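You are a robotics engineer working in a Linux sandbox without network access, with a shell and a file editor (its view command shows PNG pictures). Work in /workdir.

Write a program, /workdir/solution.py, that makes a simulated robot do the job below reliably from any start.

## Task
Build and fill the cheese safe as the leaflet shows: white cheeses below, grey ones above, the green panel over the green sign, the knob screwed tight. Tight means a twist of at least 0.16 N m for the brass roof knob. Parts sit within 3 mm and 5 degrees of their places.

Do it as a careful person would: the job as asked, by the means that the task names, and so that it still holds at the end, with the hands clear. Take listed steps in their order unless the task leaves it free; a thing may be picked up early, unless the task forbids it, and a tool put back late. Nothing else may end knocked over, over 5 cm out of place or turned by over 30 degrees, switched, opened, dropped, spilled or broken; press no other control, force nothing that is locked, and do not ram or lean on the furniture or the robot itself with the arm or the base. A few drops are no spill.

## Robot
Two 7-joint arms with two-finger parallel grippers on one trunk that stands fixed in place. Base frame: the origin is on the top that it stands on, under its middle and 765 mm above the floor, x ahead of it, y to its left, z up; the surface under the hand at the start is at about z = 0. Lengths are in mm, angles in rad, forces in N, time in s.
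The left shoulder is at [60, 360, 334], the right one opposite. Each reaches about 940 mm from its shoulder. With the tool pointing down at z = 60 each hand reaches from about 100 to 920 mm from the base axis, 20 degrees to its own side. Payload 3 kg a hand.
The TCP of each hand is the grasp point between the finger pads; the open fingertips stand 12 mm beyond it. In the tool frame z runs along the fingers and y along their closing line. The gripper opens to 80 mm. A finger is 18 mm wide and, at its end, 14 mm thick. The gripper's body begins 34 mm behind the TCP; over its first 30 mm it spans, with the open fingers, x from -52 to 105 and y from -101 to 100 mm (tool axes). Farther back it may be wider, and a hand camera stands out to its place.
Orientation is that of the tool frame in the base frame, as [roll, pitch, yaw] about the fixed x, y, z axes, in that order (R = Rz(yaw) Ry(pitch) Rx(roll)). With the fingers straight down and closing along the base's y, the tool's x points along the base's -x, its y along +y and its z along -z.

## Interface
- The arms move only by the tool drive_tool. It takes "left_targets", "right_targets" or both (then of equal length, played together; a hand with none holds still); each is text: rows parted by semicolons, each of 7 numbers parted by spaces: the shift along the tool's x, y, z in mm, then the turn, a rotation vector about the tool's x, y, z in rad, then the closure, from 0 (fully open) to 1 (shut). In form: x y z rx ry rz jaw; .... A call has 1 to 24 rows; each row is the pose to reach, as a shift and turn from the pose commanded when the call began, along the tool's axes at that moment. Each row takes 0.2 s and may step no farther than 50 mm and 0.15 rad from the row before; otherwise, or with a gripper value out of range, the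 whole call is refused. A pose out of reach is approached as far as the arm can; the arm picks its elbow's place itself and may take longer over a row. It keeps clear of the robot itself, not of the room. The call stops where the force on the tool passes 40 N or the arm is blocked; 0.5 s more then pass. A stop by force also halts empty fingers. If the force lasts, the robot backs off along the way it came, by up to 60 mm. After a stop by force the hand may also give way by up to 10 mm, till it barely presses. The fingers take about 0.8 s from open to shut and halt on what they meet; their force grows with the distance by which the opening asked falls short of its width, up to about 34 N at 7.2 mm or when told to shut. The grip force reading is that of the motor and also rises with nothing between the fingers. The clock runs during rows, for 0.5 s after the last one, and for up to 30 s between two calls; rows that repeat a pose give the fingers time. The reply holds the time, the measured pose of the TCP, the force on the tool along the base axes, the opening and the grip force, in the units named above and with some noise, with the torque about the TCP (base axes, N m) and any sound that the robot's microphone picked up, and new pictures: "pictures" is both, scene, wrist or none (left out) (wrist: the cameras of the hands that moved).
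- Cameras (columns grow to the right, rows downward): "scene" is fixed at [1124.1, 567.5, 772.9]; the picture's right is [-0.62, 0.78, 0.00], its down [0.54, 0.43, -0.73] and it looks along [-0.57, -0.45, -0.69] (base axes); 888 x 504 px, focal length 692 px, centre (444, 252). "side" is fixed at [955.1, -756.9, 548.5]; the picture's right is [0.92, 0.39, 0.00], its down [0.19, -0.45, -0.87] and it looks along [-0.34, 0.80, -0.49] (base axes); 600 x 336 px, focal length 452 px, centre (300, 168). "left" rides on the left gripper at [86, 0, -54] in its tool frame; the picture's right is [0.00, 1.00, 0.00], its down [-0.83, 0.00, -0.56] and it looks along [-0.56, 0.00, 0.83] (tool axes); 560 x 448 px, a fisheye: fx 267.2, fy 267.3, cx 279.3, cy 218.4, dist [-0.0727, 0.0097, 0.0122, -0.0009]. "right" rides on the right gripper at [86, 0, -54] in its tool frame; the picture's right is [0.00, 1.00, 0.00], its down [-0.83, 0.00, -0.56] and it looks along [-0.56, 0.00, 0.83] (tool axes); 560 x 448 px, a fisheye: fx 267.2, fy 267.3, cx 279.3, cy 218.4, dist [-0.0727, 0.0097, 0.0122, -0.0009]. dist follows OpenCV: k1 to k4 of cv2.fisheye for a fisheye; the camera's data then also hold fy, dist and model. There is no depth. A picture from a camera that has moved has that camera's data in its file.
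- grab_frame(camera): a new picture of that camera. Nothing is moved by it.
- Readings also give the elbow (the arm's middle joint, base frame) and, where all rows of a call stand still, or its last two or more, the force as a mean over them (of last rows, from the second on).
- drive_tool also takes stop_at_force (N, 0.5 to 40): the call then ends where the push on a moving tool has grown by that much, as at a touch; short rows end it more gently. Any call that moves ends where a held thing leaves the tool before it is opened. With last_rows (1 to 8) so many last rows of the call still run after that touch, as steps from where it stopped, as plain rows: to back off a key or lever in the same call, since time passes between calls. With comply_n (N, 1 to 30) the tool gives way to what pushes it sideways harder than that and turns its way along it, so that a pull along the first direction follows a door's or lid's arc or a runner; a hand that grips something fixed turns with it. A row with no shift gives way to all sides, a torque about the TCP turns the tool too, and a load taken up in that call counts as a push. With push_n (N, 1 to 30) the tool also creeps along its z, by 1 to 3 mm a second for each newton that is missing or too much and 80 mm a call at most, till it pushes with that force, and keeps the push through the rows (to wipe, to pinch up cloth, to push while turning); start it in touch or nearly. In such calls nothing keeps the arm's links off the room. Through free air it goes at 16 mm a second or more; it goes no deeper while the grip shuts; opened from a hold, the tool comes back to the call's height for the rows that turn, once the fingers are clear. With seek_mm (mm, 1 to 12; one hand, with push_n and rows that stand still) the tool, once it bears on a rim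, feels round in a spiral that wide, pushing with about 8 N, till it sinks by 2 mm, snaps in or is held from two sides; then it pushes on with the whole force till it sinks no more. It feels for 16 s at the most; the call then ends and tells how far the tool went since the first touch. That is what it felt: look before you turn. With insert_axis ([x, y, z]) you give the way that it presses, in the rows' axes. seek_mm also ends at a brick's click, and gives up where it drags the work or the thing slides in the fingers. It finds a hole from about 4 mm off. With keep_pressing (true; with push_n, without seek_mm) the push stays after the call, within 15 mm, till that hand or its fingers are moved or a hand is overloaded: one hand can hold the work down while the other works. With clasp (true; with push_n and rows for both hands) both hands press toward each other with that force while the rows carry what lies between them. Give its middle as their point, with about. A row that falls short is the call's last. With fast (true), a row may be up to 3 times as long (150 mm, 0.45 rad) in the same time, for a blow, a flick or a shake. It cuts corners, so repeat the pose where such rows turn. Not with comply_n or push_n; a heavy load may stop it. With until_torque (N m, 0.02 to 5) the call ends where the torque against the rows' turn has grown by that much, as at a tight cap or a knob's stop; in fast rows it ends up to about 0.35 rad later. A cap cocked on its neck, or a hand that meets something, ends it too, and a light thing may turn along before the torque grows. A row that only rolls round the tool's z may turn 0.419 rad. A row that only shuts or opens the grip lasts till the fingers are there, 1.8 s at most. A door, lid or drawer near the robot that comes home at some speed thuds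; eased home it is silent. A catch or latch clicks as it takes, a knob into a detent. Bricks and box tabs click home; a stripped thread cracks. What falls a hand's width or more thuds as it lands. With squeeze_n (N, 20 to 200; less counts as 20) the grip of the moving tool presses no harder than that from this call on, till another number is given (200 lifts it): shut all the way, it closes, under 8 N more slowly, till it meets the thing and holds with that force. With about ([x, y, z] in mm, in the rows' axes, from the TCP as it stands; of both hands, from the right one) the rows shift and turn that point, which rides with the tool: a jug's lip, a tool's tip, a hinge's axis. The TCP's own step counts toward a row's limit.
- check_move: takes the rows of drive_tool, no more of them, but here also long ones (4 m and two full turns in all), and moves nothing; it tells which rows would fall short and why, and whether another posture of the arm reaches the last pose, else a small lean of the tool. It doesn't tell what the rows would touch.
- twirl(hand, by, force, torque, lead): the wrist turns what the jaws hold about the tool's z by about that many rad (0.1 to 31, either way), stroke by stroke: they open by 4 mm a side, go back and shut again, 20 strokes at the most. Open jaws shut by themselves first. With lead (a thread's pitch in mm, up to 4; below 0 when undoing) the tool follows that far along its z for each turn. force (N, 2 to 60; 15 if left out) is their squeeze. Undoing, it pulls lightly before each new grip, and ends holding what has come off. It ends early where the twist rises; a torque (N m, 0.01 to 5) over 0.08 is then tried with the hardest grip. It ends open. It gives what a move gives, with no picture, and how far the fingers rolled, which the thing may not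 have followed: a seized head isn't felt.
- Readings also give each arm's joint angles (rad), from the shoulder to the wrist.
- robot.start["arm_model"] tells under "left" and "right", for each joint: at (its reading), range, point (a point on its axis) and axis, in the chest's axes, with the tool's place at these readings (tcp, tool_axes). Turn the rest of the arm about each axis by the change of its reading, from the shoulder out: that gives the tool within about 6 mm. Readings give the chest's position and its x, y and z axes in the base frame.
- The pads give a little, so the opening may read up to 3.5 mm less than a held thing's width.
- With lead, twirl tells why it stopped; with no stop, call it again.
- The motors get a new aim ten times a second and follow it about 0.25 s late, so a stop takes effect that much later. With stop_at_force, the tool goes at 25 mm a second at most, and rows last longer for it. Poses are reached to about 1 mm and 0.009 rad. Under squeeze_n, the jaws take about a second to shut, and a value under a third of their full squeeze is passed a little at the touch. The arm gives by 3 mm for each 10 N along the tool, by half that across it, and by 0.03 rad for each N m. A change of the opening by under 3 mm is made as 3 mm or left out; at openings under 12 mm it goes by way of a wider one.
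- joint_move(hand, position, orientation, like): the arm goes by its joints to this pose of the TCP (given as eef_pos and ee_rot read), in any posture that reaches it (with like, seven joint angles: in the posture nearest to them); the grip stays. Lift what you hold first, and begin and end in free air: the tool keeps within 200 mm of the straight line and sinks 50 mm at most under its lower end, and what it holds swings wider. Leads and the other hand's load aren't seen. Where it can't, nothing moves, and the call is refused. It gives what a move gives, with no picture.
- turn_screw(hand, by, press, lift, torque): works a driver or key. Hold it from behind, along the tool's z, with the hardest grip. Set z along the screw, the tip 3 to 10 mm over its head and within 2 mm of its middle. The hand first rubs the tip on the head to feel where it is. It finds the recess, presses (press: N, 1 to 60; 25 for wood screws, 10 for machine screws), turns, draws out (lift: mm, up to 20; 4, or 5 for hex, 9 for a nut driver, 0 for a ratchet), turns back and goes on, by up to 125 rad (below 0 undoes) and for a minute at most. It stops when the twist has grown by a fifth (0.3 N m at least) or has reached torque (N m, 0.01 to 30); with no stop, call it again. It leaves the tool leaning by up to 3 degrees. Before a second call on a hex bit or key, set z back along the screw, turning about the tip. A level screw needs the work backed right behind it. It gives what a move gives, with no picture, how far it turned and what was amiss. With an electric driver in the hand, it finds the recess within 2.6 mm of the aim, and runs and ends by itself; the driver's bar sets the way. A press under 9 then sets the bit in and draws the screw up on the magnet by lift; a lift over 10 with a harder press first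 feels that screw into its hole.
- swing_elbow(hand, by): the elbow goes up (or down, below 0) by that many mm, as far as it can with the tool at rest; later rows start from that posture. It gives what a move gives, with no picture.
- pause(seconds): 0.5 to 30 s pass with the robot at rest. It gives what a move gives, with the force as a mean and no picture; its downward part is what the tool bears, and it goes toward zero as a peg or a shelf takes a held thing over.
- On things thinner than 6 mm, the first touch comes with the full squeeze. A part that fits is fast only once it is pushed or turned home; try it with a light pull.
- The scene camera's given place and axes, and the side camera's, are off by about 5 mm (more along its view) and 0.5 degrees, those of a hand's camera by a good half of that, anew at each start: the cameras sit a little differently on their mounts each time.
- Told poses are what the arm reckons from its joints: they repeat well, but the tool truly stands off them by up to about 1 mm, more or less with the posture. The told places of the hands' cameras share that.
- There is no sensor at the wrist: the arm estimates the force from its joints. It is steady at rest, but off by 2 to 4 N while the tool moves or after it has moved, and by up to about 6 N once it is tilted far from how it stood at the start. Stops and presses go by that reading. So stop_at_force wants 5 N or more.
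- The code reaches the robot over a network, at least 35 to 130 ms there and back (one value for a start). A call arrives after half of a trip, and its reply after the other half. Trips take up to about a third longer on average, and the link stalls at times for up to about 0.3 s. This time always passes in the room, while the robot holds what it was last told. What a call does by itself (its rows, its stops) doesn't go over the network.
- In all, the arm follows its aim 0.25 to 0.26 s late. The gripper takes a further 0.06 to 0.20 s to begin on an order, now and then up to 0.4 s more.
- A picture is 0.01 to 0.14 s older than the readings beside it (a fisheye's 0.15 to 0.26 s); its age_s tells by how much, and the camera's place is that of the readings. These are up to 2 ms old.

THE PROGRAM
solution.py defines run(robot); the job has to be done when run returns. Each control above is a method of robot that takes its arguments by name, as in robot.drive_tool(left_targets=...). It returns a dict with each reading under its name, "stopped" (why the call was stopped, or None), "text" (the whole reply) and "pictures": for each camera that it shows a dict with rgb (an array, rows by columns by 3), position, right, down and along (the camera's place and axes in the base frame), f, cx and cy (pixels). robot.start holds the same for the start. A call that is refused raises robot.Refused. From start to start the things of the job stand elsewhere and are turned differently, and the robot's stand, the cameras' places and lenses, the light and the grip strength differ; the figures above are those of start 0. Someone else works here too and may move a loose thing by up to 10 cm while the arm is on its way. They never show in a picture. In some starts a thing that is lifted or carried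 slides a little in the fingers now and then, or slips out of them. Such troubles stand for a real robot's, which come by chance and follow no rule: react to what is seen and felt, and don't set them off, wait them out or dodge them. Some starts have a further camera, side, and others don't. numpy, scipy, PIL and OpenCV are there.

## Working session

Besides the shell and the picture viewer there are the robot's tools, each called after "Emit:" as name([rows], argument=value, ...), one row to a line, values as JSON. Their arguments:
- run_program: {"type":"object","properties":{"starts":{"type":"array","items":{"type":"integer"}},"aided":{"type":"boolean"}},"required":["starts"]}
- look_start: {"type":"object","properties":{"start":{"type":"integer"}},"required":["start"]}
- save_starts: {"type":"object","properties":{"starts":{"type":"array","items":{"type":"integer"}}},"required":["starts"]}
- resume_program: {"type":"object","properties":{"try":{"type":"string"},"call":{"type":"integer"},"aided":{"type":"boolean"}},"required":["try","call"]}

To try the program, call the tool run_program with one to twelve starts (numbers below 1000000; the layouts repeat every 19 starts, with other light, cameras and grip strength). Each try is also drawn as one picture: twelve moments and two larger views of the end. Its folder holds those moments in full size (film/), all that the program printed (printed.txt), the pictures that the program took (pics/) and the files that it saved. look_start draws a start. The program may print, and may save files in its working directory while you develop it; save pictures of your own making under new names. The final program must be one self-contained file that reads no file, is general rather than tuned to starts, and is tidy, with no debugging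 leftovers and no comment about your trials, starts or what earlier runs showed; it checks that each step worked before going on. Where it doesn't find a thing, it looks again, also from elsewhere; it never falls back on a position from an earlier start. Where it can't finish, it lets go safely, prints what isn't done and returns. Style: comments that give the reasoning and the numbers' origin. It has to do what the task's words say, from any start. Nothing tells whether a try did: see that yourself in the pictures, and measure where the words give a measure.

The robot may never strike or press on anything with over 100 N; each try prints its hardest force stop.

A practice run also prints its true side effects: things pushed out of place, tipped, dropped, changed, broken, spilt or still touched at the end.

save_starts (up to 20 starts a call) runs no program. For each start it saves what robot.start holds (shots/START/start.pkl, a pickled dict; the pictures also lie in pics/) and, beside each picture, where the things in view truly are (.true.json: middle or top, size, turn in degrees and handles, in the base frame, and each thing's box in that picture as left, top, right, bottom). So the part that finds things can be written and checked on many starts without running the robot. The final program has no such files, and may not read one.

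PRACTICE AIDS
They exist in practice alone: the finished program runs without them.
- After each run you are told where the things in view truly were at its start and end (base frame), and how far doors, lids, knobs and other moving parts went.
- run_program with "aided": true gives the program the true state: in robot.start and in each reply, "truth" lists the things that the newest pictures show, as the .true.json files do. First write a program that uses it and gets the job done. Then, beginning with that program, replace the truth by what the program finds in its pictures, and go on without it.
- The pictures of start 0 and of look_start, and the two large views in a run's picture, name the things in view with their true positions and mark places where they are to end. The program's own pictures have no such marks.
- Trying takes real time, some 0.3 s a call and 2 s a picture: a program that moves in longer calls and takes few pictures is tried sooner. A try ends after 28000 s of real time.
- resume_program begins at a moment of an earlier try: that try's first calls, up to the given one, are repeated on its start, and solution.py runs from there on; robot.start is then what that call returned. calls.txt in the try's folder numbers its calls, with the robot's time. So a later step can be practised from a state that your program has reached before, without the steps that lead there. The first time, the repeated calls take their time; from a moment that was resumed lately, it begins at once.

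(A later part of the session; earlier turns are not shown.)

```bash
cd /workdir && cat src/a_geometry.py src/b_shapes.py
```

```text
import contextlib
import functools
import itertools

import cv2
import numpy as np
from scipy.spatial.transform import Rotation

rad, inv = np.radians, np.linalg.inv
UP = np.array([0.0, 0.0, 1.0])


# ---------------------------------------------------------------- geometry
# Poses are 4 x 4 matrices; lengths are in mm.

def shift(x=0.0, y=0.0, z=0.0):
    T = np.eye(4)
    T[:3, 3] = x, y, z
    return T


def turn(x=0.0, y=0.0, z=0.0):
    """The turn by this rotation vector."""
    T = np.eye(4)
    T[:3, :3] = Rotation.from_rotvec([x, y, z]).as_matrix()
    return T


def carry(T, points):
    return np.asarray(points, float) @ T[:3, :3].T + T[:3, 3]


def rotvec(T):
    return Rotation.from_matrix(T[:3, :3]).as_rotvec()


def yaw_of(T):
    return np.arctan2(T[1, 0] - T[0, 1], T[0, 0] + T[1, 1])


def tilt_of(T):
    return np.arccos(np.clip(T[2, 2], -1, 1))


def wrap(angle, period=2 * np.pi):
    return (angle + period / 2) % period - period / 2


def unit(v):
    v = np.asarray(v, float)
    return v / (np.linalg.norm(v, axis=-1, keepdims=True) + 1e-12)


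def nudged(T, step, about):
    """T after a shift step[:3] and a turn step[3:] about a point, both in base axes."""
    return shift(*(about + step[:3])) @ turn(*step[3:]) @ shift(*-about) @ T


def apart(A, B):
    """Distance and angle between two poses."""
    return np.linalg.norm(A[:3, 3] - B[:3, 3]), np.linalg.norm(rotvec(inv(A) @ B))


def between(A, B, share):
    out = A @ turn(*rotvec(inv(A) @ B) * share)
    out[:3, 3] = A[:3, 3] + share * (B[:3, 3] - A[:3, 3])
    return out


def rectangle(width, depth, x=0.0, y=0.0):
    return np.array([[-1, -1], [1, -1], [1, 1], [-1, 1]]) * [width / 2, depth / 2] + [x, y]


def polygon(radius, corners, x=0.0, phase=0.0):
    a = phase + np.arange(corners) * 2 * np.pi / corners
    return np.c_[x + radius * np.cos(a), radius * np.sin(a)]


def at_height(outline, z):
    return np.c_[outline, np.full(len(outline), float(z))]


class Solid:
    """A convex body between two outlines with matching corners, kept as its face planes."""

    def __init__(self, lower, upper):
        lower, upper = np.asarray(lower, float), np.asarray(upper, float)
        self.corners = np.vstack([lower, upper])
        self.middle = self.corners.mean(0)
        self.radius = np.linalg.norm(self.corners - self.middle, axis=1).max()
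        self.lower, self.upper = lower, upper
        along = np.roll(lower, -1, 0) - lower
        caps = [np.cross(o[1] - o[0], o[2] - o[1]) for o in (lower, upper)]
        normals = unit(np.vstack([np.cross(along, upper - lower)] + caps))
        on = np.vstack([lower, lower[0], upper[0]])
        self.normals = normals * np.sign(((on - self.middle) * normals).sum(1))[:, None]
        self.offsets = (on * self.normals).sum(1)

    def distance(self, points):
        """Distance from the body (a lower bound beyond its edges), below 0 inside."""
        return (points @ self.normals.T - self.offsets).max(-1)

    def blocks(self, points, eye, grow):
        """Which of the sight lines from the points to the eye pass through the body."""
        start = points @ self.normals.T - self.offsets - grow
        rate = (eye - points) @ self.normals.T
        rate[np.abs(rate) < 1e-9] = 1e-9
        t = -start / rate
        enter = np.where(rate < 0, t, 0).max(1).clip(0)
        leave = np.where(rate > 0, t, 1).min(1).clip(None, 1)
        return enter < leave

    def skin(self, gap):
        """Points all over the surface, about gap apart."""
        def line(a, b):
            return np.linspace(a, b, int(np.linalg.norm(b - a, axis=-1).max() / gap) + 2)
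        quads = [(self.lower[k - 1], self.lower[k], self.upper[k - 1], self.upper[k])
                 for k in range(len(self.lower))]
        for cap in (self.lower, self.upper):
            quads += [(cap[k], cap[k + 1], cap[-1 - k], cap[-2 - k])
                      for k in range(len(cap) // 2 - 1)]
        sheets = []
        for a, b, c, d in quads:
            sides = line(np.array([a, c]), np.array([b, d]))
            sheets.append(line(sides[:, 0], sides[:, 1]).reshape(-1, 3))
        return np.unique(np.vstack(sheets).round(2), axis=0)


def prism(outline, low, high):
    return Solid(at_height(outline, low), at_height(outline, high))


def box(x0, x1, y0, y1, z0, z1):
    return prism(rectangle(x1 - x0, y1 - y0, (x0 + x1) / 2, (y0 + y1) / 2), z0, z1)


def hand_down(yaw=0.0, pitch=0.0):
    """Fingers down. At yaw 0 the camera is on the robot's side; pitch makes it look steeper."""
    return turn(z=yaw) @ np.diag([-1.0, 1.0, -1.0, 1.0]) @ turn(y=pitch)


# ---------------------------------------------------------------- the kit and the hand

class Shape:
    """What a part looks like: solids for sight lines and clearance, edges to be fitted."""

    def __init__(self, name, solids, gap, pivot_z):
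        self.name, self.solids, self.gap = name, solids, gap
        self.pivot = np.array([0.0, 0.0, pivot_z])
        self.points, self.tangents = np.zeros((0, 3)), np.zeros((0, 3))
        self.weights = np.zeros(0)
        self.rounds, self.rims, self.grasps, self.twins = [], [], [], [np.eye(4)]
        self.fallen = None      # how it lies on a level floor once it has toppled

    def skin(self):
        return np.vstack([solid.skin(7) for solid in self.solids])

    def bounds(self):
        return self.skin.min(0), self.skin.max(0)

    def distance(self, points):
        return np.min([solid.distance(points) for solid in self.solids], 0)

    def line(self, a, b, weight=1.0):
        a, b = np.asarray(a, float), np.asarray(b, float)
        length = np.linalg.norm(b - a)
        count = max(1, round((length - 1.5) / self.gap))
        # The ends are left out: corners are blurred.
        share = (0.75 + (np.arange(count) + 0.5) / count * (length - 1.5)) / length
        self.add(a + share[:, None] * (b - a), np.tile(unit(b - a), (count, 1)), weight)

    def add(self, points, tangents, weight):
        self.points = np.vstack([self.points, points])
        self.tangents = np.vstack([self.tangents, tangents])
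        self.weights = np.r_[self.weights, np.full(len(points), weight)]

    def loop(self, corners, weight=1.0):
        for a, b in zip(corners, np.roll(corners, -1, 0)):
            self.line(a, b, weight)

    def uprights(self, outline, low, high, weight=1.0):
        for x, y in outline:
            self.line((x, y, low), (x, y, high), weight)

    def circle(self, radius, z, x=0.0, weight=1.0):
        ring = polygon(1.0, round(2 * np.pi * radius / self.gap))
        self.add(at_height(ring * radius + [x, 0], z), at_height(ring[:, ::-1] * [-1, 1], 0), weight)

    def alike(self, turns, over=False):
        """It looks the same after so many equal turns about its z, and perhaps upside down."""
        self.twins = [turn(z=2 * np.pi * k / turns) for k in range(turns)]
        if over:
            self.twins += [T @ shift(*self.pivot) @ turn(x=np.pi) @ shift(*-self.pivot) for T in self.twins]

    def grasp(self, z, yaw, width, pitches, cost=0.0, x=0.0):
        for pitch in pitches:
            self.grasps.append((shift(x, 0, z) @ hand_down(yaw, rad(pitch)), width, cost))

    def edges_from(self, eye):
        """Edge points, tangents and weights; round walls and rims have theirs where the eye puts them."""
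        points, tangents, weights = [self.points], [self.tangents], [self.weights]
        for radius, low, high in self.rounds:
            far = np.hypot(eye[0], eye[1])
            if far > radius * 1.2:
                z = np.arange(low + self.gap / 2, high, self.gap)
                for side in (-1, 1):
                    a = np.arctan2(eye[1], eye[0]) + side * np.arccos(radius / far)
                    points.append(np.c_[np.tile(radius * np.array([np.cos(a), np.sin(a)]), (len(z), 1)), z])
                    tangents.append(np.tile(UP, (len(z), 1)))
                    weights.append(np.ones(len(z)))
        for radius, z, rounding, side in self.rims:
            out = at_height(polygon(1.0, round(2 * np.pi * (radius + rounding) / self.gap)), 0)
            sight = eye - out * radius - z * UP
            across, up = (sight * out).sum(1), sight[:, 2]
            # The normal that the line of sight grazes, if the rounded quarter has it.
            angle = np.arctan2(up, across) + np.array([[-1], [1]]) * np.arccos(np.minimum(rounding / np.hypot(across, up), 1))
            for a in angle:
                keep = (np.cos(a) > 0) & (side * np.sin(a) > 0)
                normal = out[keep] * np.cos(a[keep, None]) + UP * np.sin(a[keep, None])
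                points.append(out[keep] * radius + z * UP + rounding * normal)
                tangents.append(unit(np.cross(normal, sight[keep])))
                weights.append(np.ones(keep.sum()))
        return np.vstack(points), np.vstack(tangents), np.concatenate(weights)


class Thing:
    """A shape at a pose. Once it is built in, seat is its pose in the base's axes."""

    def __init__(self, shape, pose):
        self.shape, self.pose, self.name, self.seat = shape, pose, shape.name, None
        self.hold = None        # while it is held: the tool's pose in its axes
        self.flat = False       # known to lie flat on the table or a tray
        self.doubted = False    # one picture has already missed it where it really was

    @property
    def pivot(self):
        return carry(self.pose, self.shape.pivot)

    @property
    def skin(self):
        return carry(self.pose, self.shape.skin)

    @property
    def hinge(self):
        """The axes along which a fit moves it: the hand's, or else level ones."""
        return shift(*self.pivot) if self.hold is None else self.pose @ self.hold


def leeway(shift_mm, height_mm, tilt, spin):
    return np.array([shift_mm, shift_mm, height_mm, tilt, tilt, spin], float)


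FIXED = leeway(1e-3, 1e-3, 1e-5, 1e-5)
MOUNT_LEEWAY = leeway(3, 3, 0.01, 0.01)

# The kit's sizes were measured in the hand cameras' pictures. Every part has its origin in
# the middle of its underside. The base's x runs along its slots; its green sign is at -y.
BASE_TOP, TRAY_TOP = 28.0, 8.0
POST_PLACE, POST_HEIGHT, SOCKET_DEPTH = 70.0, 115.0, 20.0
RING_PLACE, DISH_PLATE, SHELF_PLATE = 30.0, 8.0, 51.0
RECESS_DEPTH, SLOT_DEPTH, LIP_DEPTH = 5.0, 5.0, 5.0
PANEL_HEIGHT, BLOCK_TOP, STUD_TOP = 94.0, 42.0, 55.0
HOLDER_PLACES, POST_ROW, PANEL_ROW = (-120, -40, 40, 120), -40.0, 64.0
LEAFLET_LEAN = turn(y=-0.55)


def make_base():
    # The solid ends just under the top, so that what lies flush with the top counts as seen.
    s = Shape("base", [box(-92, 92, -92, 92, 0, BASE_TOP - 0.5)], 4.0, BASE_TOP)
    s.loop(at_height(rectangle(183.5, 183.5), BASE_TOP), 0.6)
    s.uprights(rectangle(184, 184), 2, BASE_TOP, 0.3)
    for x, y in rectangle(2 * POST_PLACE, 2 * POST_PLACE):
        s.loop(at_height(rectangle(22.4, 22.4, x, y), BASE_TOP), 1.5)
    for y in (-47, 47):
        s.loop(at_height(rectangle(101.2, 9, 0, y), BASE_TOP))
    s.loop(at_height(rectangle(113.3, 57.2), BASE_TOP), 0.6)
    s.alike(2)
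    return s


def add_rings_and_tab(s, plate):
    tab_top = plate + 28
    for x in (-RING_PLACE, RING_PLACE):
        s.solids.append(prism(polygon(24.5, 12, x), plate, plate + 4))
        s.circle(24.7, plate + 3.8, x, 0.3)
        s.circle(22.0, plate + 3.8, x, 0.3)
    s.solids.append(box(-6, 6, -15, 15, plate, tab_top - 1.5))
    s.loop(at_height(rectangle(11.6, 29.6), tab_top - 0.8), 0.5)
    s.uprights(rectangle(11.8, 28.8), plate + 4, tab_top - 3, 0.5)
    s.alike(2)
    # The fingertips, 12 mm beyond the TCP, stay 4 mm over the rings.
    s.grasp(plate + 20.5, np.pi / 2, 12, (0, -15, 15))
    s.grasp(plate + 20.5, 0, 30, (0, -15, 15), cost=3)


def make_dish():
    s = Shape("dish", [box(-56, 56, -28, 28, 0, DISH_PLATE)], 3.0, DISH_PLATE)
    s.loop(at_height(rectangle(112, 56), DISH_PLATE))
    s.loop(at_height(rectangle(112, 56), 0), 0.5)
    add_rings_and_tab(s, DISH_PLATE)
    return s


def make_shelf():
    s = Shape("shelf", [box(-55, 55, -51, 51, 46, SHELF_PLATE)], 3.5, 40)
    s.loop(at_height(rectangle(110, 102), SHELF_PLATE))
    for y in (-47, 47):
        s.solids.append(box(-50, 50, y - 4, y + 4, 0, 46))
        s.loop(at_height(rectangle(100, 8, 0, y), 0), 1.5)
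        s.uprights(rectangle(100, 8, 0, y), 0, 46, 1.5)
    for x in (-55, 55):
        s.line((x, -51, 46), (x, 51, 46), 0.5)
    add_rings_and_tab(s, SHELF_PLATE)
    return s


def make_cheese():
    r, f = 20.35, 4.3       # the radius as it shows, and that of its rounded rims
    layers = [at_height(polygon(q, 16), z) for q, z in ((r - f, 0), (20, f), (20, 22 - f), (r - f, 22))]
    s = Shape("cheese", [Solid(a, b) for a, b in zip(layers, layers[1:])], 2.5, 11)
    s.rims += [(r - f, 22 - f, f, 1), (r - f, f, f, -1)]
    s.rounds.append((r, f, 22 - f))
    s.alike(24, over=True)
    # The lower corner of a leaning fingertip has to stay over the 4 mm ring, too.
    s.grasp(19.5, 0, 40, (0,))
    s.grasp(21.5, 0, 40, (-15, 15))
    s.grasp(22.5, 0, 40, (-30, 30, 38, 45))
    return s


def make_post():
    arm = np.array([[11, -11], [11, -3.6], [6, -3.6], [6, 3.6], [11, 3.6]])
    outline = np.vstack([arm @ turn(z=k * np.pi / 2)[:2, :2].T for k in range(4)])
    s = Shape("post", [box(-6, 6, -6, 6, 0, POST_HEIGHT)], 2.5, POST_HEIGHT / 2)
    s.solids += [prism(rectangle(7.4, 7.4, x, y), 0, POST_HEIGHT) for x, y in rectangle(14.6, 14.6)]
    s.loop(at_height(outline, POST_HEIGHT), 2)
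    s.loop(at_height(outline, 0), 2)
    s.uprights(outline[np.abs(outline).max(1) > 10], 0, POST_HEIGHT, 0.6)
    s.alike(4, over=True)
    s.grasp(POST_HEIGHT - 17, 0, 22, (0, -15, 15, -30, 30))
    # A hand that leans by 45 degrees can take it lying and stand it up; 6 mm over the post's
    # middle the fingertips clear the floor.
    s.fallen = shift(z=11) @ turn(y=np.pi / 2) @ shift(*-s.pivot)
    s.grasp(POST_HEIGHT - 22, 0, 22, (-45,), x=-6)
    return s


def make_panel():
    s = Shape("panel", [box(-63.5, 63.5, -3, 3, z, z + 13) for z in (0, 81)], 3.0, PANEL_HEIGHT / 2)
    s.solids += [box(x, x + 16.25, -3, 3, 13, 81) for x in (-63.5, 47.25)]
    s.solids.append(box(-48, 48, -0.5, 0.5, 13, 81))
    for z in (0, PANEL_HEIGHT):
        s.loop(at_height(rectangle(127, 6), z))
        # The hand that holds it sees it edge on: then its corners and joints tell the most.
        for x, weight in ((-63.5, 4), (-47.25, 1), (47.25, 3), (63.5, 4)):
            s.line((x, -3, z), (x, 3, z), weight)
    s.uprights(rectangle(127, 6), 0, PANEL_HEIGHT)
    for y in (-3, 3):
        s.loop(np.array([[x, y, z] for x, z in rectangle(94.5, 68, 0, 47)]), 0.4)
    s.alike(2, over=True)
    s.grasp(PANEL_HEIGHT - 6.5, 0, 6, (0, -15, 15))
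    return s


def make_roof():
    eave, ridge, block = rectangle(178, 178), rectangle(39.4, 39.4), rectangle(33.6, 33.6)
    s = Shape("roof", [prism(eave, 0, 10.8), Solid(at_height(eave, 10.8), at_height(ridge, 25.7)),
                       prism(block, 25.7, BLOCK_TOP), prism(polygon(3, 8), BLOCK_TOP, STUD_TOP)], 3.5, 20)
    s.loop(at_height(eave, 10.8))
    s.loop(at_height(eave, 0), 0.5)
    s.uprights(eave, 0, 10.8)
    for a, b in zip(at_height(eave, 10.8), at_height(ridge, 25.7)):
        s.line(a, b, 0.3)
    s.loop(at_height(block, BLOCK_TOP - 0.3), 1.5)
    s.loop(at_height(block, 25.7))
    s.uprights(block, 25.7, BLOCK_TOP)
    s.alike(4)
    s.grasp(BLOCK_TOP - 1, 0, 33.6, (0,))
    s.grasp(BLOCK_TOP + 0.5, 0, 33.6, (-15, 15, -25, 25))
    return s


def make_knob():
    head = polygon(15 / np.cos(np.pi / 8), 8, phase=np.pi / 8)
    dome = Solid(at_height(head, 26.6), at_height(head * 0.45, 32))
    s = Shape("knob", [prism(polygon(9.8, 12), 0, 16.6), prism(head, 16.6, 26.6), dome], 2.0, 20)
    s.loop(at_height(head, 26.6))
    s.loop(at_height(head, 16.6), 0.7)
    s.circle(9.8, 0)
    s.rounds.append((9.8, 0, 16))
    s.alike(8)
    s.grasp(23, 0, 30, (0, -20, 20, -35, 35, 45))
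    return s


def make_tray(name="tray"):
    s = Shape(name, [prism(rectangle(329, 268.5), 0, TRAY_TOP - 0.5)], 5.0, TRAY_TOP)
    s.loop(at_height(rectangle(313.6, 253.3), TRAY_TOP))        # where its dark mat ends
    s.alike(2)
    return s


def make_rack():
    """The other tray, with a row of holders for posts and one for panels."""
    s = make_tray("rack")
    s.alike(1)
    for x in HOLDER_PLACES:
        for outline, top in ((rectangle(33.3, 33.3, x, POST_ROW), 20), (rectangle(19.8, 89.5, x, PANEL_ROW), 24)):
            s.solids.append(prism(outline, TRAY_TOP, top))
            s.loop(at_height(outline, top))
    return s


def make_leaflet():
    """The card, 424 by 301, leaning back toward -x, and its flat foot."""
    card = [carry(LEAFLET_LEAN, at_height(rectangle(6, 424, -3), z)) for z in (0, 301)]
    s = Shape("leaflet", [Solid(*card), box(-170, -5, -212, 212, 0, 6)], 8.0, 0)
    s.loop(carry(LEAFLET_LEAN, [[0, -212, 0], [0, 212, 0], [0, 212, 301], [0, -212, 301]]))
    return s


BASE, DISH, SHELF, CHEESE, POST = make_base(), make_dish(), make_shelf(), make_cheese(), make_post()
PANEL, ROOF, KNOB = make_panel(), make_roof(), make_knob()
TRAY, RACK, LEAFLET = make_tray(), make_rack(), make_leaflet()
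KIT = {ROOF: 1, SHELF: 1, DISH: 1, KNOB: 1, POST: 4, PANEL: 4, CHEESE: 4}

# The hand in the tool's axes, from its data sheet and from pictures by the other hand:
# body, the box on its back, camera and camera arm.
HAND = [box(-18, 18, -101, 101, -50, -34), box(-31, 31, -101, 101, -112, -50),
        box(-52, -25, -18, 18, -90, -48), box(74, 110, -22, 22, -82, -44), box(28, 86, -16, 16, -98, -64)]
FINGER = [box(-9.5, 9.5, 0, 15, -6, 12.5), box(-11, 11, 2, 27, -34, -6)]
ARM = Shape("arm", HAND + [box(-11, 11, -67, 67, -34, 12.5), prism(polygon(95, 8), -330, -112)], 8.0, 0)


def finger_poses(opening):
    return [turn(z=a) @ shift(y=opening / 2) for a in (0, np.pi)]
```

```bash
cd /workdir && cat src/e_arm.py src/f_scene.py
```

```text
# ---------------------------------------------------------------- the arms

class Trouble(Exception):
    """A step went otherwise than planned."""


class Arm:
    """One arm: its readings, the pose last commanded, and the ways to move it."""

    # From the arm model: the upper arm, the forearm and the angle of its crank, the way from
    # the wrist across to the last link, and from there down to the TCP.
    UPPER, LOWER, CRANK, WRIST, FLANGE = 326.6, 392.8, 0.21, 88.0, 207.0

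    def __init__(self, robot, name):
        self.robot, self.name = robot, name
        start = robot.start
        model = start["arm_model"][name]
        self.shoulder = start["chest position"] + np.array(model["point"][1]) @ np.array(start["chest axes"])
        self.side = np.sign(self.shoulder[1])
        self.roll_range = np.array(model["range"][6]) * np.sign(np.dot(model["axis"][6], model["tool_axes"][2]))
        self.held, self.in_hand, self.width, self.origin = None, None, 0.0, None
        self.home = [float(angle) for angle in model["at"]]
        self.note(start)
        self.aim, self.jaw = self.pose, max(0.0, 1 - self.opening / 80)
        self.mount = inv(self.pose) @ camera_pose(start["pictures"][name])

    def note(self, reply):
        self.pose = shift(*reply[self.name + "_eef_pos"])
        self.pose[:3, :3] = Rotation.from_euler("xyz", reply[self.name + "_ee_rot"]).as_matrix()
        self.opening = reply[self.name + "_opening"]
        self.force = np.array(reply[self.name + "_wrist_force"], float)  #D
        self.reply = reply
        if self.held:
            self.held.pose = self.pose @ self.in_hand

    def inward(self, T):
        """The level way from T toward the shoulder."""
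        return unit((self.shoulder - T[:3, 3]) * [1, 1, 0])

    def posture(self, T):
        """The wrist, the forearm's way, and the way from wrist to last link, with the elbow up."""
        axis = T[:3, 2]
        flange = T[:3, 3] - self.FLANGE * axis
        forearm = (flange - self.shoulder) * [1, 1, 0]
        for _ in range(3):
            out = unit(forearm - axis * (forearm @ axis))
            wrist = flange - self.WRIST * out
            far, line = np.linalg.norm(wrist - self.shoulder), unit(wrist - self.shoulder)
            bend = np.arccos(min(1, (far ** 2 + self.LOWER ** 2 - self.UPPER ** 2) / (2 * far * self.LOWER)))
            bend += self.CRANK
            forearm = np.cos(bend) * line + np.sin(bend) * unit(line * line[2] - UP)
        return wrist, forearm, out

    def roll(self, T):
        """The last joint's angle about the tool's z; it is 0 with the camera on the wrist's side."""
        back, middle = -self.posture(T)[2], self.roll_range.mean()
        return middle + wrap(np.arctan2(np.cross(back, T[:3, 0]) @ T[:3, 2], back @ T[:3, 0]) - middle)

    def wrist_strain(self, T):
        """With the tool in line with the forearm the wrist may flip over. The forearm's twist
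        ends at 2.86 rad; 0.3 rad of that are kept spare."""
        _, forearm, out = self.posture(T)
        twist = np.arccos(np.clip(unit(np.cross(UP, forearm)) @ np.cross(out, T[:3, 2]), -1, 1))
        return max((0.35 - forearm @ out) / 0.17, (twist - 1.1) / 1.45)

    def strain(self, T):
        """0 for an easy pose; 1 where the arm is stretched or folded, or its wrist at an end."""
        far = np.linalg.norm(self.posture(T)[0] - self.shoulder)
        spare = np.ptp(self.roll_range) / 2 - abs(self.roll(T) - self.roll_range.mean())
        spare -= 0.12 + 0.2 * tilt_of(T @ turn(x=np.pi))
        return max(0.0, (far - 640) / 68, (300 - far) / 70, 1 - spare / 0.4, self.wrist_strain(T))

    def legs(self, A, B):
        """Poses from A to B that turn the way round which the last joint allows.
        On the way the fingers do not lean outward, where they would line up with the forearm."""
        first, last = self.roll(A), self.roll(B)
        far, angle = apart(A, B)
        count = 1 if far < 100 and angle < 0.3 else int(max(abs(last - first), angle) / 1.2) + 1
        count = max(count, 2) if A[:3, 2] @ B[:3, 2] < np.cos(0.4) else count
        poses = [A]
        for share in np.arange(1, count) / count:
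            T = shift(*((1 - share) * A[:3, 3] + share * B[:3, 3]))
            axis, inward = (1 - share) * A[:3, 2] + share * B[:3, 2], self.inward(T)
            T[:3, 2] = axis = unit(axis - inward * min(0, axis @ inward))
            back = -self.posture(T)[2]
            T[:3, 0], T[:3, 1] = back, np.cross(axis, back)
            poses.append(T @ turn(z=(1 - share) * first + share * last))
        return poses + [B]

    def line(self, A, B, step=45.0, swing=0.13):
        """Poses on the way from A to B, at most step mm and swing rad apart."""
        poses, legs = [], self.legs(A, B)
        for P, Q in zip(legs, legs[1:]):
            far, angle = apart(P, Q)
            count = int(max(far / step, angle / swing)) + 1
            poses += [between(P, Q, (k + 1) / count) for k in range(count)]
        return poses

    def drive(self, poses, **options):
        """One call. Returns why it stopped, or None."""
        back = inv(self.aim)
        rows = [np.r_[(back @ T)[:3, 3], rotvec(back @ T), self.jaw] for T in poses]
        text = "; ".join(" ".join("%.4f" % value for value in row) for row in rows)
        reply = self.robot.drive_tool(**{self.name + "_targets": text}, **options)
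        self.note(reply)
        far, angle = apart(self.pose, poses[-1])
        if reply["stopped"]: log('      stop:', reply["stopped"][:150], 'short', delta(poses[-1], self.pose), 'F', self.force, 'T', reply[self.name + '_wrist_torque'], reply.get('sound', ''))  #D
        # After a stop, or at the end of its reach, the robot's aim is where the tool is.
        short = "out of reach" in reply["text"]
        self.aim = self.pose if reply["stopped"] or short else poses[-1]
        if self.has_lost():
            raise Trouble("the %s slipped out of the fingers" % self.held.name)
        if short and (far > 3 or angle > 0.03):
            raise Trouble("the %s arm is at the end of its reach" % self.name)
        return reply["stopped"]

    def take(self, part, hold):
        """The pads have centred the part between them and squared it to their faces."""
        off = inv(part.pose @ hold) @ self.pose
        self.held, self.width, self.origin = part, self.opening, part.pose
        self.carry_at(self.pose @ inv(hold @ shift(off[0, 3], 0, off[2, 3]) @ turn(y=rotvec(off)[1])))

    def carry_at(self, pose):
        self.held.pose, self.in_hand = pose, inv(self.pose) @ pose
        self.held.hold = inv(self.in_hand)

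    def release(self, spare):
        self.grip(self.width + spare)
        self.held.hold = self.held = None

    def has_lost(self):
        return self.held is not None and self.jaw == 1 and self.opening < self.width - 3

    def follow(self, poses, look=False, **options):
        """Any number of poses, in calls that each turn by less than half a turn."""
        for k in range(0, len(poses), 22):
            if look and k + 22 >= len(poses):
                options["pictures"] = "wrist"
            stopped = self.drive(poses[k:k + 22], **options)
            if stopped:
                return stopped
        return None

    def move(self, *goals, step=45.0, look=False):
        """Through free air; each goal is repeated, so that no corner is cut.

        With look, it returns the view from the last one. The arm follows 0.25 s late and the
        picture is as much older again, so two more rows stand still.
        """
        poses = []
        for A, B in zip((self.aim,) + goals, goals):
            poses += self.line(A, B, step) + [B]
        stopped = self.follow(poses + [goals[-1]] * 2 * look, look)
        far, angle = apart(self.pose, goals[-1])
        if stopped or far > 6 or angle > 0.05:
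            raise Trouble("the %s arm did not arrive (%s)" % (self.name, stopped or "something holds it back"))
        return self.view() if look else None

    def swing(self):
        """The angle by which the elbow has strayed from its highest place."""
        line = unit(self.posture(self.pose)[0] - self.shoulder)
        elbow = self.reply[self.name + "_elbow"] - self.shoulder
        return np.arccos(np.clip(unit(np.cross(line, elbow)) @ unit(np.cross(line, UP)), -1, 1))

    def raise_elbow(self):
        """Clearances are reckoned with the elbow up, but a leaning tool draws it aside."""
        log('      joints', np.round(self.reply[self.name + '_joint angles'], 1), self.pose[:3, 3].round(), 'swing %.2f' % self.swing())  #D
        if self.swing() > 0.25:
            was = self.swing(), self.reply['clock'], self.pose  #D
            self.note(self.robot.swing_elbow(hand=self.name, by=300))
            log('      elbow %.2f -> %.2f in %.1f s' % (was[0], self.swing(), self.reply['clock'] - was[1]), delta(was[2], self.pose), 'aim', delta(self.aim, self.pose), self.reply['stopped'], np.round(self.reply[self.name + '_joint angles'], 1))  #D

    def is_flipped(self):
        """Whether the shoulder or the wrist has flipped over, so that posture() no longer holds."""
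        joints = self.reply[self.name + "_joint angles"]
        return abs(joints[2]) > 1.6 or abs(joints[4]) > 2.7 or joints[5] < 0.05

    def unflip(self, goal):
        """Go there by the joints, into the posture of the start."""
        angles = Rotation.from_matrix(goal[:3, :3]).as_euler("xyz")
        log('      unflip from', show(self.pose), np.round(self.reply[self.name + '_joint angles'], 1))  #D
        self.note(self.robot.joint_move(hand=self.name, position=goal[:3, 3].tolist(),
                                        orientation=angles.tolist(), like=self.home))
        log('      unflip to', show(self.pose), np.round(self.reply[self.name + '_joint angles'], 1), self.reply['stopped'], self.reply['clock'])  #D
        self.aim = self.pose

    def feel(self, goal, force, step=5.0):
        """Go slowly toward the goal; True if a touch ended it."""
        return bool(self.follow(self.line(self.aim, goal, step), stop_at_force=force))

    def grip(self, opening, **options):
        self.jaw = float(np.clip(1 - opening / 80, 0, 1))
        return self.drive([self.aim], **options)

    def settle(self, goal, tip, within, away):
        """Bring the point tip (tool axes) to where the goal puts it, sideways within so many mm.

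        The joints stick: a step under 1 mm does nothing. So the tool backs off by away and creeps
        in again, each time aiming beside the goal by what it missed the time before.
        """
        bias = np.zeros(3)
        for _ in range(5):
            creep = [shift(*bias + away * share) @ goal for share in (1, 0.6, 0.3, 0.15, 0, 0)]
            if self.follow(self.line(self.aim, creep[0], 20) + creep, stop_at_force=8):
                raise Trouble("the %s hand met something" % self.name)
            miss = carry(goal, tip) - carry(self.pose, tip)
            if np.hypot(*miss[:2]) < within:
                break
            bias += 0.7 * miss

    def twirl(self, by, torque):
        """Screw with the knob's pitch of 1 mm. Returns the angle rolled and whether the twist was reached."""
        reply = self.robot.twirl(hand=self.name, by=by, force=20, torque=torque, lead=np.sign(by))
        self.note(reply)
        self.aim, self.jaw = self.pose, 1 - self.opening / 80
        log('  twirl', reply["fingers rolled"], reply["stopped"], self.pose[:3, 3], self.force, self.opening)  #D
        return abs(reply["fingers rolled"]), "torque" in (reply["stopped"] or "")

    def look(self):
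        self.drive([self.aim] * 2, pictures="wrist")
        return self.view()

    def view(self):
        view = View(self.reply["pictures"][self.name], self.name, self.pose @ self.mount)
        view.tool = self.pose
        view.blockers = [(HAND[:2], self.pose)] + [(FINGER, self.pose @ T) for T in finger_poses(self.opening)]
        return view


def camera_pose(picture):
    T = shift(*picture["position"])
    T[:3, :3] = Rotation.from_matrix(np.array([picture[k] for k in ("right", "down", "along")]).T).as_matrix()
    return T


# ---------------------------------------------------------------- what stands where

AREA = np.array([[170.0, -520.0], [800.0, 540.0]])      # the piece of the table that the hands can serve
FLAT = leeway(5, 0.02, 1e-4, 0.05)
LOOSE = leeway(5, 3, 0.08, 0.1)
WIDE = 5, 3, 2, 1.2, 0.8        # sigmas that catch a pose some 10 px off
# Of a thing that is there, a picture confirms 55 to 95 % of the edges; elsewhere 10 to 40 %.
SEEN = 0.45
DISC = at_height(np.vstack([polygon(7, 6), polygon(14, 12)]), 0)
CHEESE_FACES = np.vstack([DISC, DISC + [0, 0, 22]])


def redness(log_rgb):
    return log_rgb[..., 0] - log_rgb[..., 2]


def greenness(log_rgb):
    return log_rgb[..., 1] - log_rgb[..., 0]


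def skin_of(solids, gap):
    return np.vstack([solid.skin(gap) for solid in solids])


HAND_SKIN, FINGER_SKIN = skin_of(HAND, 8), skin_of(FINGER, 4)
BALL = unit(box(-1, 1, -1, 1, -1, 1).skin(0.3))


def gap_to(points, things):
    """The least distance from the points to the things and the table; 40 stands for far."""
    gap = min(40.0, points[:, 2].min())
    for thing in things:
        local = carry(inv(thing.pose), points)
        low, high = thing.shape.bounds
        local = local[((local > low - max(gap, 0)) & (local < high + max(gap, 0))).all(1)]
        if len(local):
            gap = min(gap, thing.shape.distance(local).min())
    return gap


def hand_points(arm, T, opening):
    """Points on the fingers, the hand, the last link and the wrist, with the tool at T."""
    parts = [carry(T @ F, FINGER_SKIN) for F in finger_poses(opening)] + [carry(T, HAND_SKIN)]
    # The last link is 45 mm in radius with a bulge to 92 mm.
    parts += [carry(T, BALL * [92, 92, 45] - [0, 0, 150]), carry(T, BALL * 60 - [0, 0, arm.FLANGE + 25])]
    # The forearm comes to the wrist from its left. The radii include 12 mm for the elbow's swing.
    wrist, forearm, out = arm.posture(T)
    left = np.cross(out, T[:3, 2])
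    for back, aside, radius in ((0, 0, 68), (0, 82, 64), (95, 80, 55), (185, 40, 65), (270, 0, 72)):
        parts.append(wrist - back * forearm + aside * left + radius * BALL)
    return np.vstack(parts)


class Scene:
    """The things on the table, as the pictures last showed them."""

    def __init__(self):
        self.base = Thing(BASE, np.eye(4))
        self.things, self.wood = [], None

    def parts(self, *shapes):
        return [t for t in self.things if t.shape in shapes]

    def built(self):
        return [t for t in self.things if t.seat is not None]

    def loose(self):
        return [t for t in self.parts(*KIT) if t.seat is None]

    def missing(self):
        return [shape for shape, count in KIT.items() if len(self.parts(shape)) < count]

    # ------------------------------------------------------------ following known things

    def put_base(self, pose):
        self.base.pose = pose
        for part in self.built():
            part.pose = pose @ part.seat

    def refine_safe(self, views, slack, sigmas=(3, 2, 1.2, 0.8)):
        """Fit the base together with all that is built on it; returns the share confirmed."""
        self.put_base(shift(*self.base.pose[:2, 3]) @ turn(z=yaw_of(self.base.pose)))
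        views = best_views(views, self.base, self.things) if len(views) > 4 else views
        fit(views, {self.base: slack}, self.things, sigmas, riders=self.built())
        shares = np.array([support(views, t, self.things) for t in [self.base] + self.built()])
        return shares[:, 0] @ shares[:, 1] / (shares[:, 1].sum() + 3)

    def refine(self, views, thing, slack, sigmas=(3, 2, 1.2, 0.8)):
        """Fit one thing; returns the share of its edges that the pictures then confirm."""
        things = [t for t in self.things if t is not thing] + [thing]
        views = best_views(views, thing, things)
        if thing.shape is CHEESE:
            slack = slack * [1, 1, 1, 1, 1, 1e-3]       # its spin does not show
        if views:
            fit(views, {thing: slack}, things, sigmas)
        return support(views, thing, things)[0] if views else 0.0

    def shows(self, view, *things):
        """Whether enough of these things is in view to tell anything."""
        return sum(support([view], thing, self.things)[1] for thing in things) > 10

    def trial(self, view, thing, pose, slack):
        """The share and the pose that a fit from this pose would give; the thing stays as it is."""
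        kept, thing.pose = thing.pose, pose
        result = self.refine([view], thing, slack, WIDE), thing.pose
        thing.pose = kept
        return result

    def level(self, thing):
        """Set a thing flat on the table or a tray if its fit is that near to it."""
        up = thing.pose[2, :3]
        axis = np.eye(3)[np.argmax(np.abs(up))] * np.sign(up[np.argmax(np.abs(up))])
        flat = nudged(thing.pose, np.r_[0, 0, 0, np.cross(thing.pose[:3, :3] @ axis, UP)], thing.pivot)
        heights = carry(flat, thing.shape.skin)[:, 2]
        floor = min((0, TRAY_TOP), key=lambda z: abs(z - heights.min()))
        thing.flat = np.abs(thing.skin[:, 2] - heights).max() < 2.0 and abs(floor - heights.min()) < 2.2
        if thing.flat:
            thing.pose = shift(z=floor - heights.min()) @ flat

    def forget_moved(self, views):
        """Fit all that is in view anew, and forget what is no longer in its place."""
        for thing in self.loose() + self.parts(RACK, TRAY):
            if support(views, thing, self.things)[1] > 10:
                share, upright = self.refine(views, thing, FLAT, WIDE), thing.pose
                # It counts as leaning only if that fits clearly better.
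                leaning = self.refine(views, thing, LOOSE, WIDE) - 0.05 * thing.flat if thing.shape in KIT else 0
                thing.pose = upright if share > leaning else thing.pose
                if max(share, leaning) < SEEN:
                    log('   gone:', thing.name, show(thing.pose))  #D
                    self.things.remove(thing)
                self.level(thing)

    # ------------------------------------------------------------ finding things

    def find_base(self, views):
        """The base is sought with all that is built on it."""
        known, old = self.base in self.things, self.base.pose
        if known and self.refine_safe(views, FLAT, WIDE) > SEEN:
            return
        self.things += [] if known else [self.base]
        rated = []
        for score, pose in Chart(views, *AREA).candidates(BASE, np.eye(4), 0, 6):
            self.put_base(min((pose @ T for T in BASE.twins), key=lambda T: apart(T, old)[1]))
            rated.append((self.refine_safe(views, FLAT), score, self.base.pose))
        share, score, pose = max(rated, key=lambda c: c[0] + c[1])
        self.put_base(pose if share > SEEN else old)
        if share <= SEEN:
            raise Trouble("the base was not found")

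    def face_sign(self, views):
        """Turn the base's model so that its -y side is the one with the green sign."""
        patch = np.array([[x, -85.6, BASE_TOP] for x in np.linspace(-30, 30, 9)])
        front, back = (greenness(colour(views, self.base, patch * [1, s, 1], self.things)) for s in (1, -1))
        if not abs(front - back) > 0.15:
            raise Trouble("the green sign was not found")
        if back > front:
            self.put_base(self.base.pose @ turn(z=np.pi))

    def find_leaflet(self, views):
        """The leaflet is paler than the table: seek the pose with the most of that along its rim."""
        rim = [(y, 0, 0, 1) for y in np.linspace(-190, 190, 14)]
        rim += [(212 * s, z, -s, 0) for s in (-1, 1) for z in np.linspace(20, 280, 10)]
        rim = np.array(rim)
        tints = [cv2.GaussianBlur(redness(np.log(v.rgb.clip(4))), (0, 0), 2) for v in views]

        def contrast(poses, inset):
            spots = [carry(LEAFLET_LEAN, np.c_[0 * rim[:, 0], rim[:, :2] + s * inset * rim[:, 2:]]) for s in (1, -1)]
            points = np.array([carry(T, np.vstack(spots)) for T in poses])
            total = 0.0
            for view, tint in zip(views, tints):
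                uv, seen = view.project(points)
                within, beyond = np.split(view.sample(tint, uv), 2, axis=1)
                seen = np.logical_and(*np.split(seen & (uv[..., 1] < view.centre[1] + 60), 2, axis=1))
                total = total + (seen * (beyond - within).clip(-0.5, 0.5)).sum(1)
            return total

        # It stands between the robot and the base.
        best = np.array([self.base.pose[0, 3] - 190, 20.0, 0.0])
        for reach, count, inset in (((150, 180, 0.5), 13, 18), ((25, 30, 0.1), 9, 7)):
            grid = np.array(list(itertools.product(*(np.linspace(b - r, b + r, count) for b, r in zip(best, reach)))))
            best = grid[np.argmax(contrast([shift(x, y) @ turn(z=a) for x, y, a in grid], inset))]
        leaflet = Thing(LEAFLET, shift(*best[:2]) @ turn(z=best[2]))
        if self.refine(views, leaflet, leeway(6, 0.02, 1e-4, 0.03)) < 0.3:
            raise Trouble("the leaflet was not found")
        self.things.append(leaflet)

    def find_parts(self, views, margin, step):
        """Seek what is missing: first in the holders and in the seat that was to be filled,
        then all over; large things first, since they hide and mimic small ones."""
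        chart = Chart(views, AREA[0] - margin, AREA[1] + margin, self.parts(LEAFLET))
        if not self.parts(RACK):
            self.find(chart, RACK, 1, floors=(0,), slack=FLAT)
        places = [(step.shape, self.base.pose @ step.seat)] if self.parts(*KIT) else []
        for rack, x in itertools.product(self.parts(RACK), HOLDER_PLACES):
            places.append((POST, rack.pose @ shift(x, POST_ROW, TRAY_TOP)))
            places.append((PANEL, rack.pose @ shift(x, PANEL_ROW, TRAY_TOP) @ turn(z=np.pi / 2)))
        self.find_at(views, places)
        for shape in self.missing():
            self.find(chart, shape, KIT[shape] - len(self.parts(shape)))
            if shape in self.missing() and shape.fallen is not None:
                self.find(chart, shape, KIT[shape] - len(self.parts(shape)), shape.fallen)
        if not self.parts(TRAY):
            self.find(chart, TRAY, 1, floors=(0,), slack=FLAT)

    def find(self, chart, shape, count, rest=np.eye(4), floors=(0, TRAY_TOP), slack=LOOSE):
        """Add the things of this shape that the chart shows best; there may be fewer than count."""
        known = self.parts(shape)
        poses = [c for floor in floors for c in chart.candidates(shape, rest, floor, count + len(known) + 4)]
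        fresh = [c for c in poses if all(np.linalg.norm(carry(c[1], shape.pivot) - t.pivot) > 15 for t in known)]
        rated = []
        for score, pose in sorted(fresh, key=lambda c: -c[0])[:2 * count + 6]:
            thing = Thing(shape, pose)
            share = self.refine(chart.views, thing, slack)
            # Seen from above, a tray's rim confirms up to 55 % of a panel or a post.
            if share > (0.6 if shape in (POST, PANEL) else SEEN) and self.plausible(chart.views, thing):
                rated.append((share + score, thing))
        for rating, thing in sorted(rated, key=lambda c: -c[0]):
            if len(self.parts(shape)) < len(known) + count and not self.overlaps(thing):
                self.level(thing)
                self.things.append(thing)
                log('   found', thing.name, show(thing.pose), '%.2f' % rating)  #D

    def find_at(self, views, places):
        """Try these (shape, pose); all at once, since they hide one another."""
        guesses = [Thing(shape, pose) for shape, pose in places if shape in self.missing()]
        guesses = [thing for thing in guesses if not self.overlaps(thing)]
        self.things += guesses
        shares = [self.refine(views, thing, leeway(3, 0.02, 0.02, 0.05)) for thing in guesses]
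        for share, thing in sorted(zip(shares, guesses), key=lambda c: c[0]):
            if share < 0.55 or len(self.parts(thing.shape)) > KIT[thing.shape] or not self.plausible(views, thing):
                self.things.remove(thing)
            self.level(thing)
        if guesses: log('   tried', np.round(shares, 2))  #D

    def plausible(self, views, thing):
        """Round wooden things have a cheese's outline, but a cheese has next to no colour."""
        if thing.shape is not CHEESE:
            return True
        return redness(colour(views, thing, CHEESE_FACES, self.things + [thing])) < redness(self.wood) - 0.15

    def overlaps(self, thing):
        """Whether a thing would share its room with a known one."""
        if thing.shape not in KIT:
            return gap_to(thing.skin + 4 * UP, self.parts(RACK, TRAY, BASE)) < -2.5
        return gap_to(thing.skin + 4 * UP, self.parts(*KIT, BASE, LEAFLET)) < -2.5 or any(
            np.linalg.norm(t.pivot - thing.pivot) < 15 for t in self.parts(thing.shape))

    def sort_colours(self, views):
        """Of four cheeses the two brighter ones are white; of four panels the greenest is green."""
        rails = np.array([[x, y, z] for x in np.linspace(-55, 55, 9) for y, z in ((-3, 87), (3, 87), (0, 94))])
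        kinds = ((CHEESE, ["grey cheese"] * 2 + ["white cheese"] * 2, CHEESE_FACES, np.mean),
                 (PANEL, ["plain panel"] * 3 + ["green panel"], rails, greenness))
        for shape, names, spots, measure in kinds:
            new = [t for t in self.parts(shape) if t.name not in names]
            for thing in self.parts(shape):
                if thing not in new:
                    names.remove(thing.name)
            if len(new) == len(names):
                new.sort(key=lambda t: measure(colour(views, t, spots, self.things)))
                for thing, name in zip(new, names):
                    thing.name = name

    def free_places(self, part, rest):
        """Level places where a part could lie in the pose rest, the roomiest first."""
        def cells(points):
            return np.round((points[..., :2] - AREA[0] + 150) / 4).astype(np.int32)

        def draw(outlines):
            """The distance in mm from these outlines, on a map of 4 mm cells."""
            chart = np.ones(cells(AREA[1] + 150)[::-1], np.uint8)
            for points in outlines:
                cv2.fillConvexPoly(chart, cv2.convexHull(cells(points)), 0)
            return 4 * cv2.distanceTransform(chart, cv2.DIST_L2, 3).T

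        trays = self.parts(RACK, TRAY)
        others = [t for t in self.things if t is not part and t not in trays]
        holders = [carry(t.pose, solid.corners) for t in trays for solid in t.shape.solids[1:]]
        room = draw([t.skin for t in others] + holders)
        # Low things are taken with the hand's body beside them, which needs much more room.
        low_room = draw([t.skin for t in others if t.skin[:, 2].max() < 90])
        mat = draw([carry(t.pose, at_height(rectangle(305, 245), 0)) for t in trays]) == 0
        # Between the robot's foot and the things that stand on it, the table is sure to be there.
        table = draw([np.vstack([t.skin for t in trays + [self.base]] + [np.zeros(3)])]) == 0
        table &= draw([t.skin for t in trays]) > 8
        spots = np.mgrid[AREA[0, 0]:AREA[1, 0]:16, AREA[0, 1]:AREA[1, 1]:16].reshape(2, -1).T
        away = np.linalg.norm(spots - part.pivot[:2], axis=1)
        places = []
        for yaw in np.arange(12) * np.pi / 6:
            outline = np.unique(carry(turn(z=yaw) @ rest, part.shape.skin)[:, :2].round(-1), axis=0)
            under = tuple(cells(spots[:, None] + outline).T)
            worth = np.minimum(room[under].min(0), 35) + 0.4 * np.minimum(low_room[under].min(0), 120) - 0.02 * away
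            for floor, level in ((0, table), (TRAY_TOP, mat)):
                usable = np.nonzero(level[under].all(0) & (room[under].min(0) > 16))[0]
                places += [(worth[k], shift(*spots[k], floor) @ turn(z=yaw) @ rest) for k in usable]
        return [pose for _, pose in sorted(places, key=lambda place: -place[0])]
```

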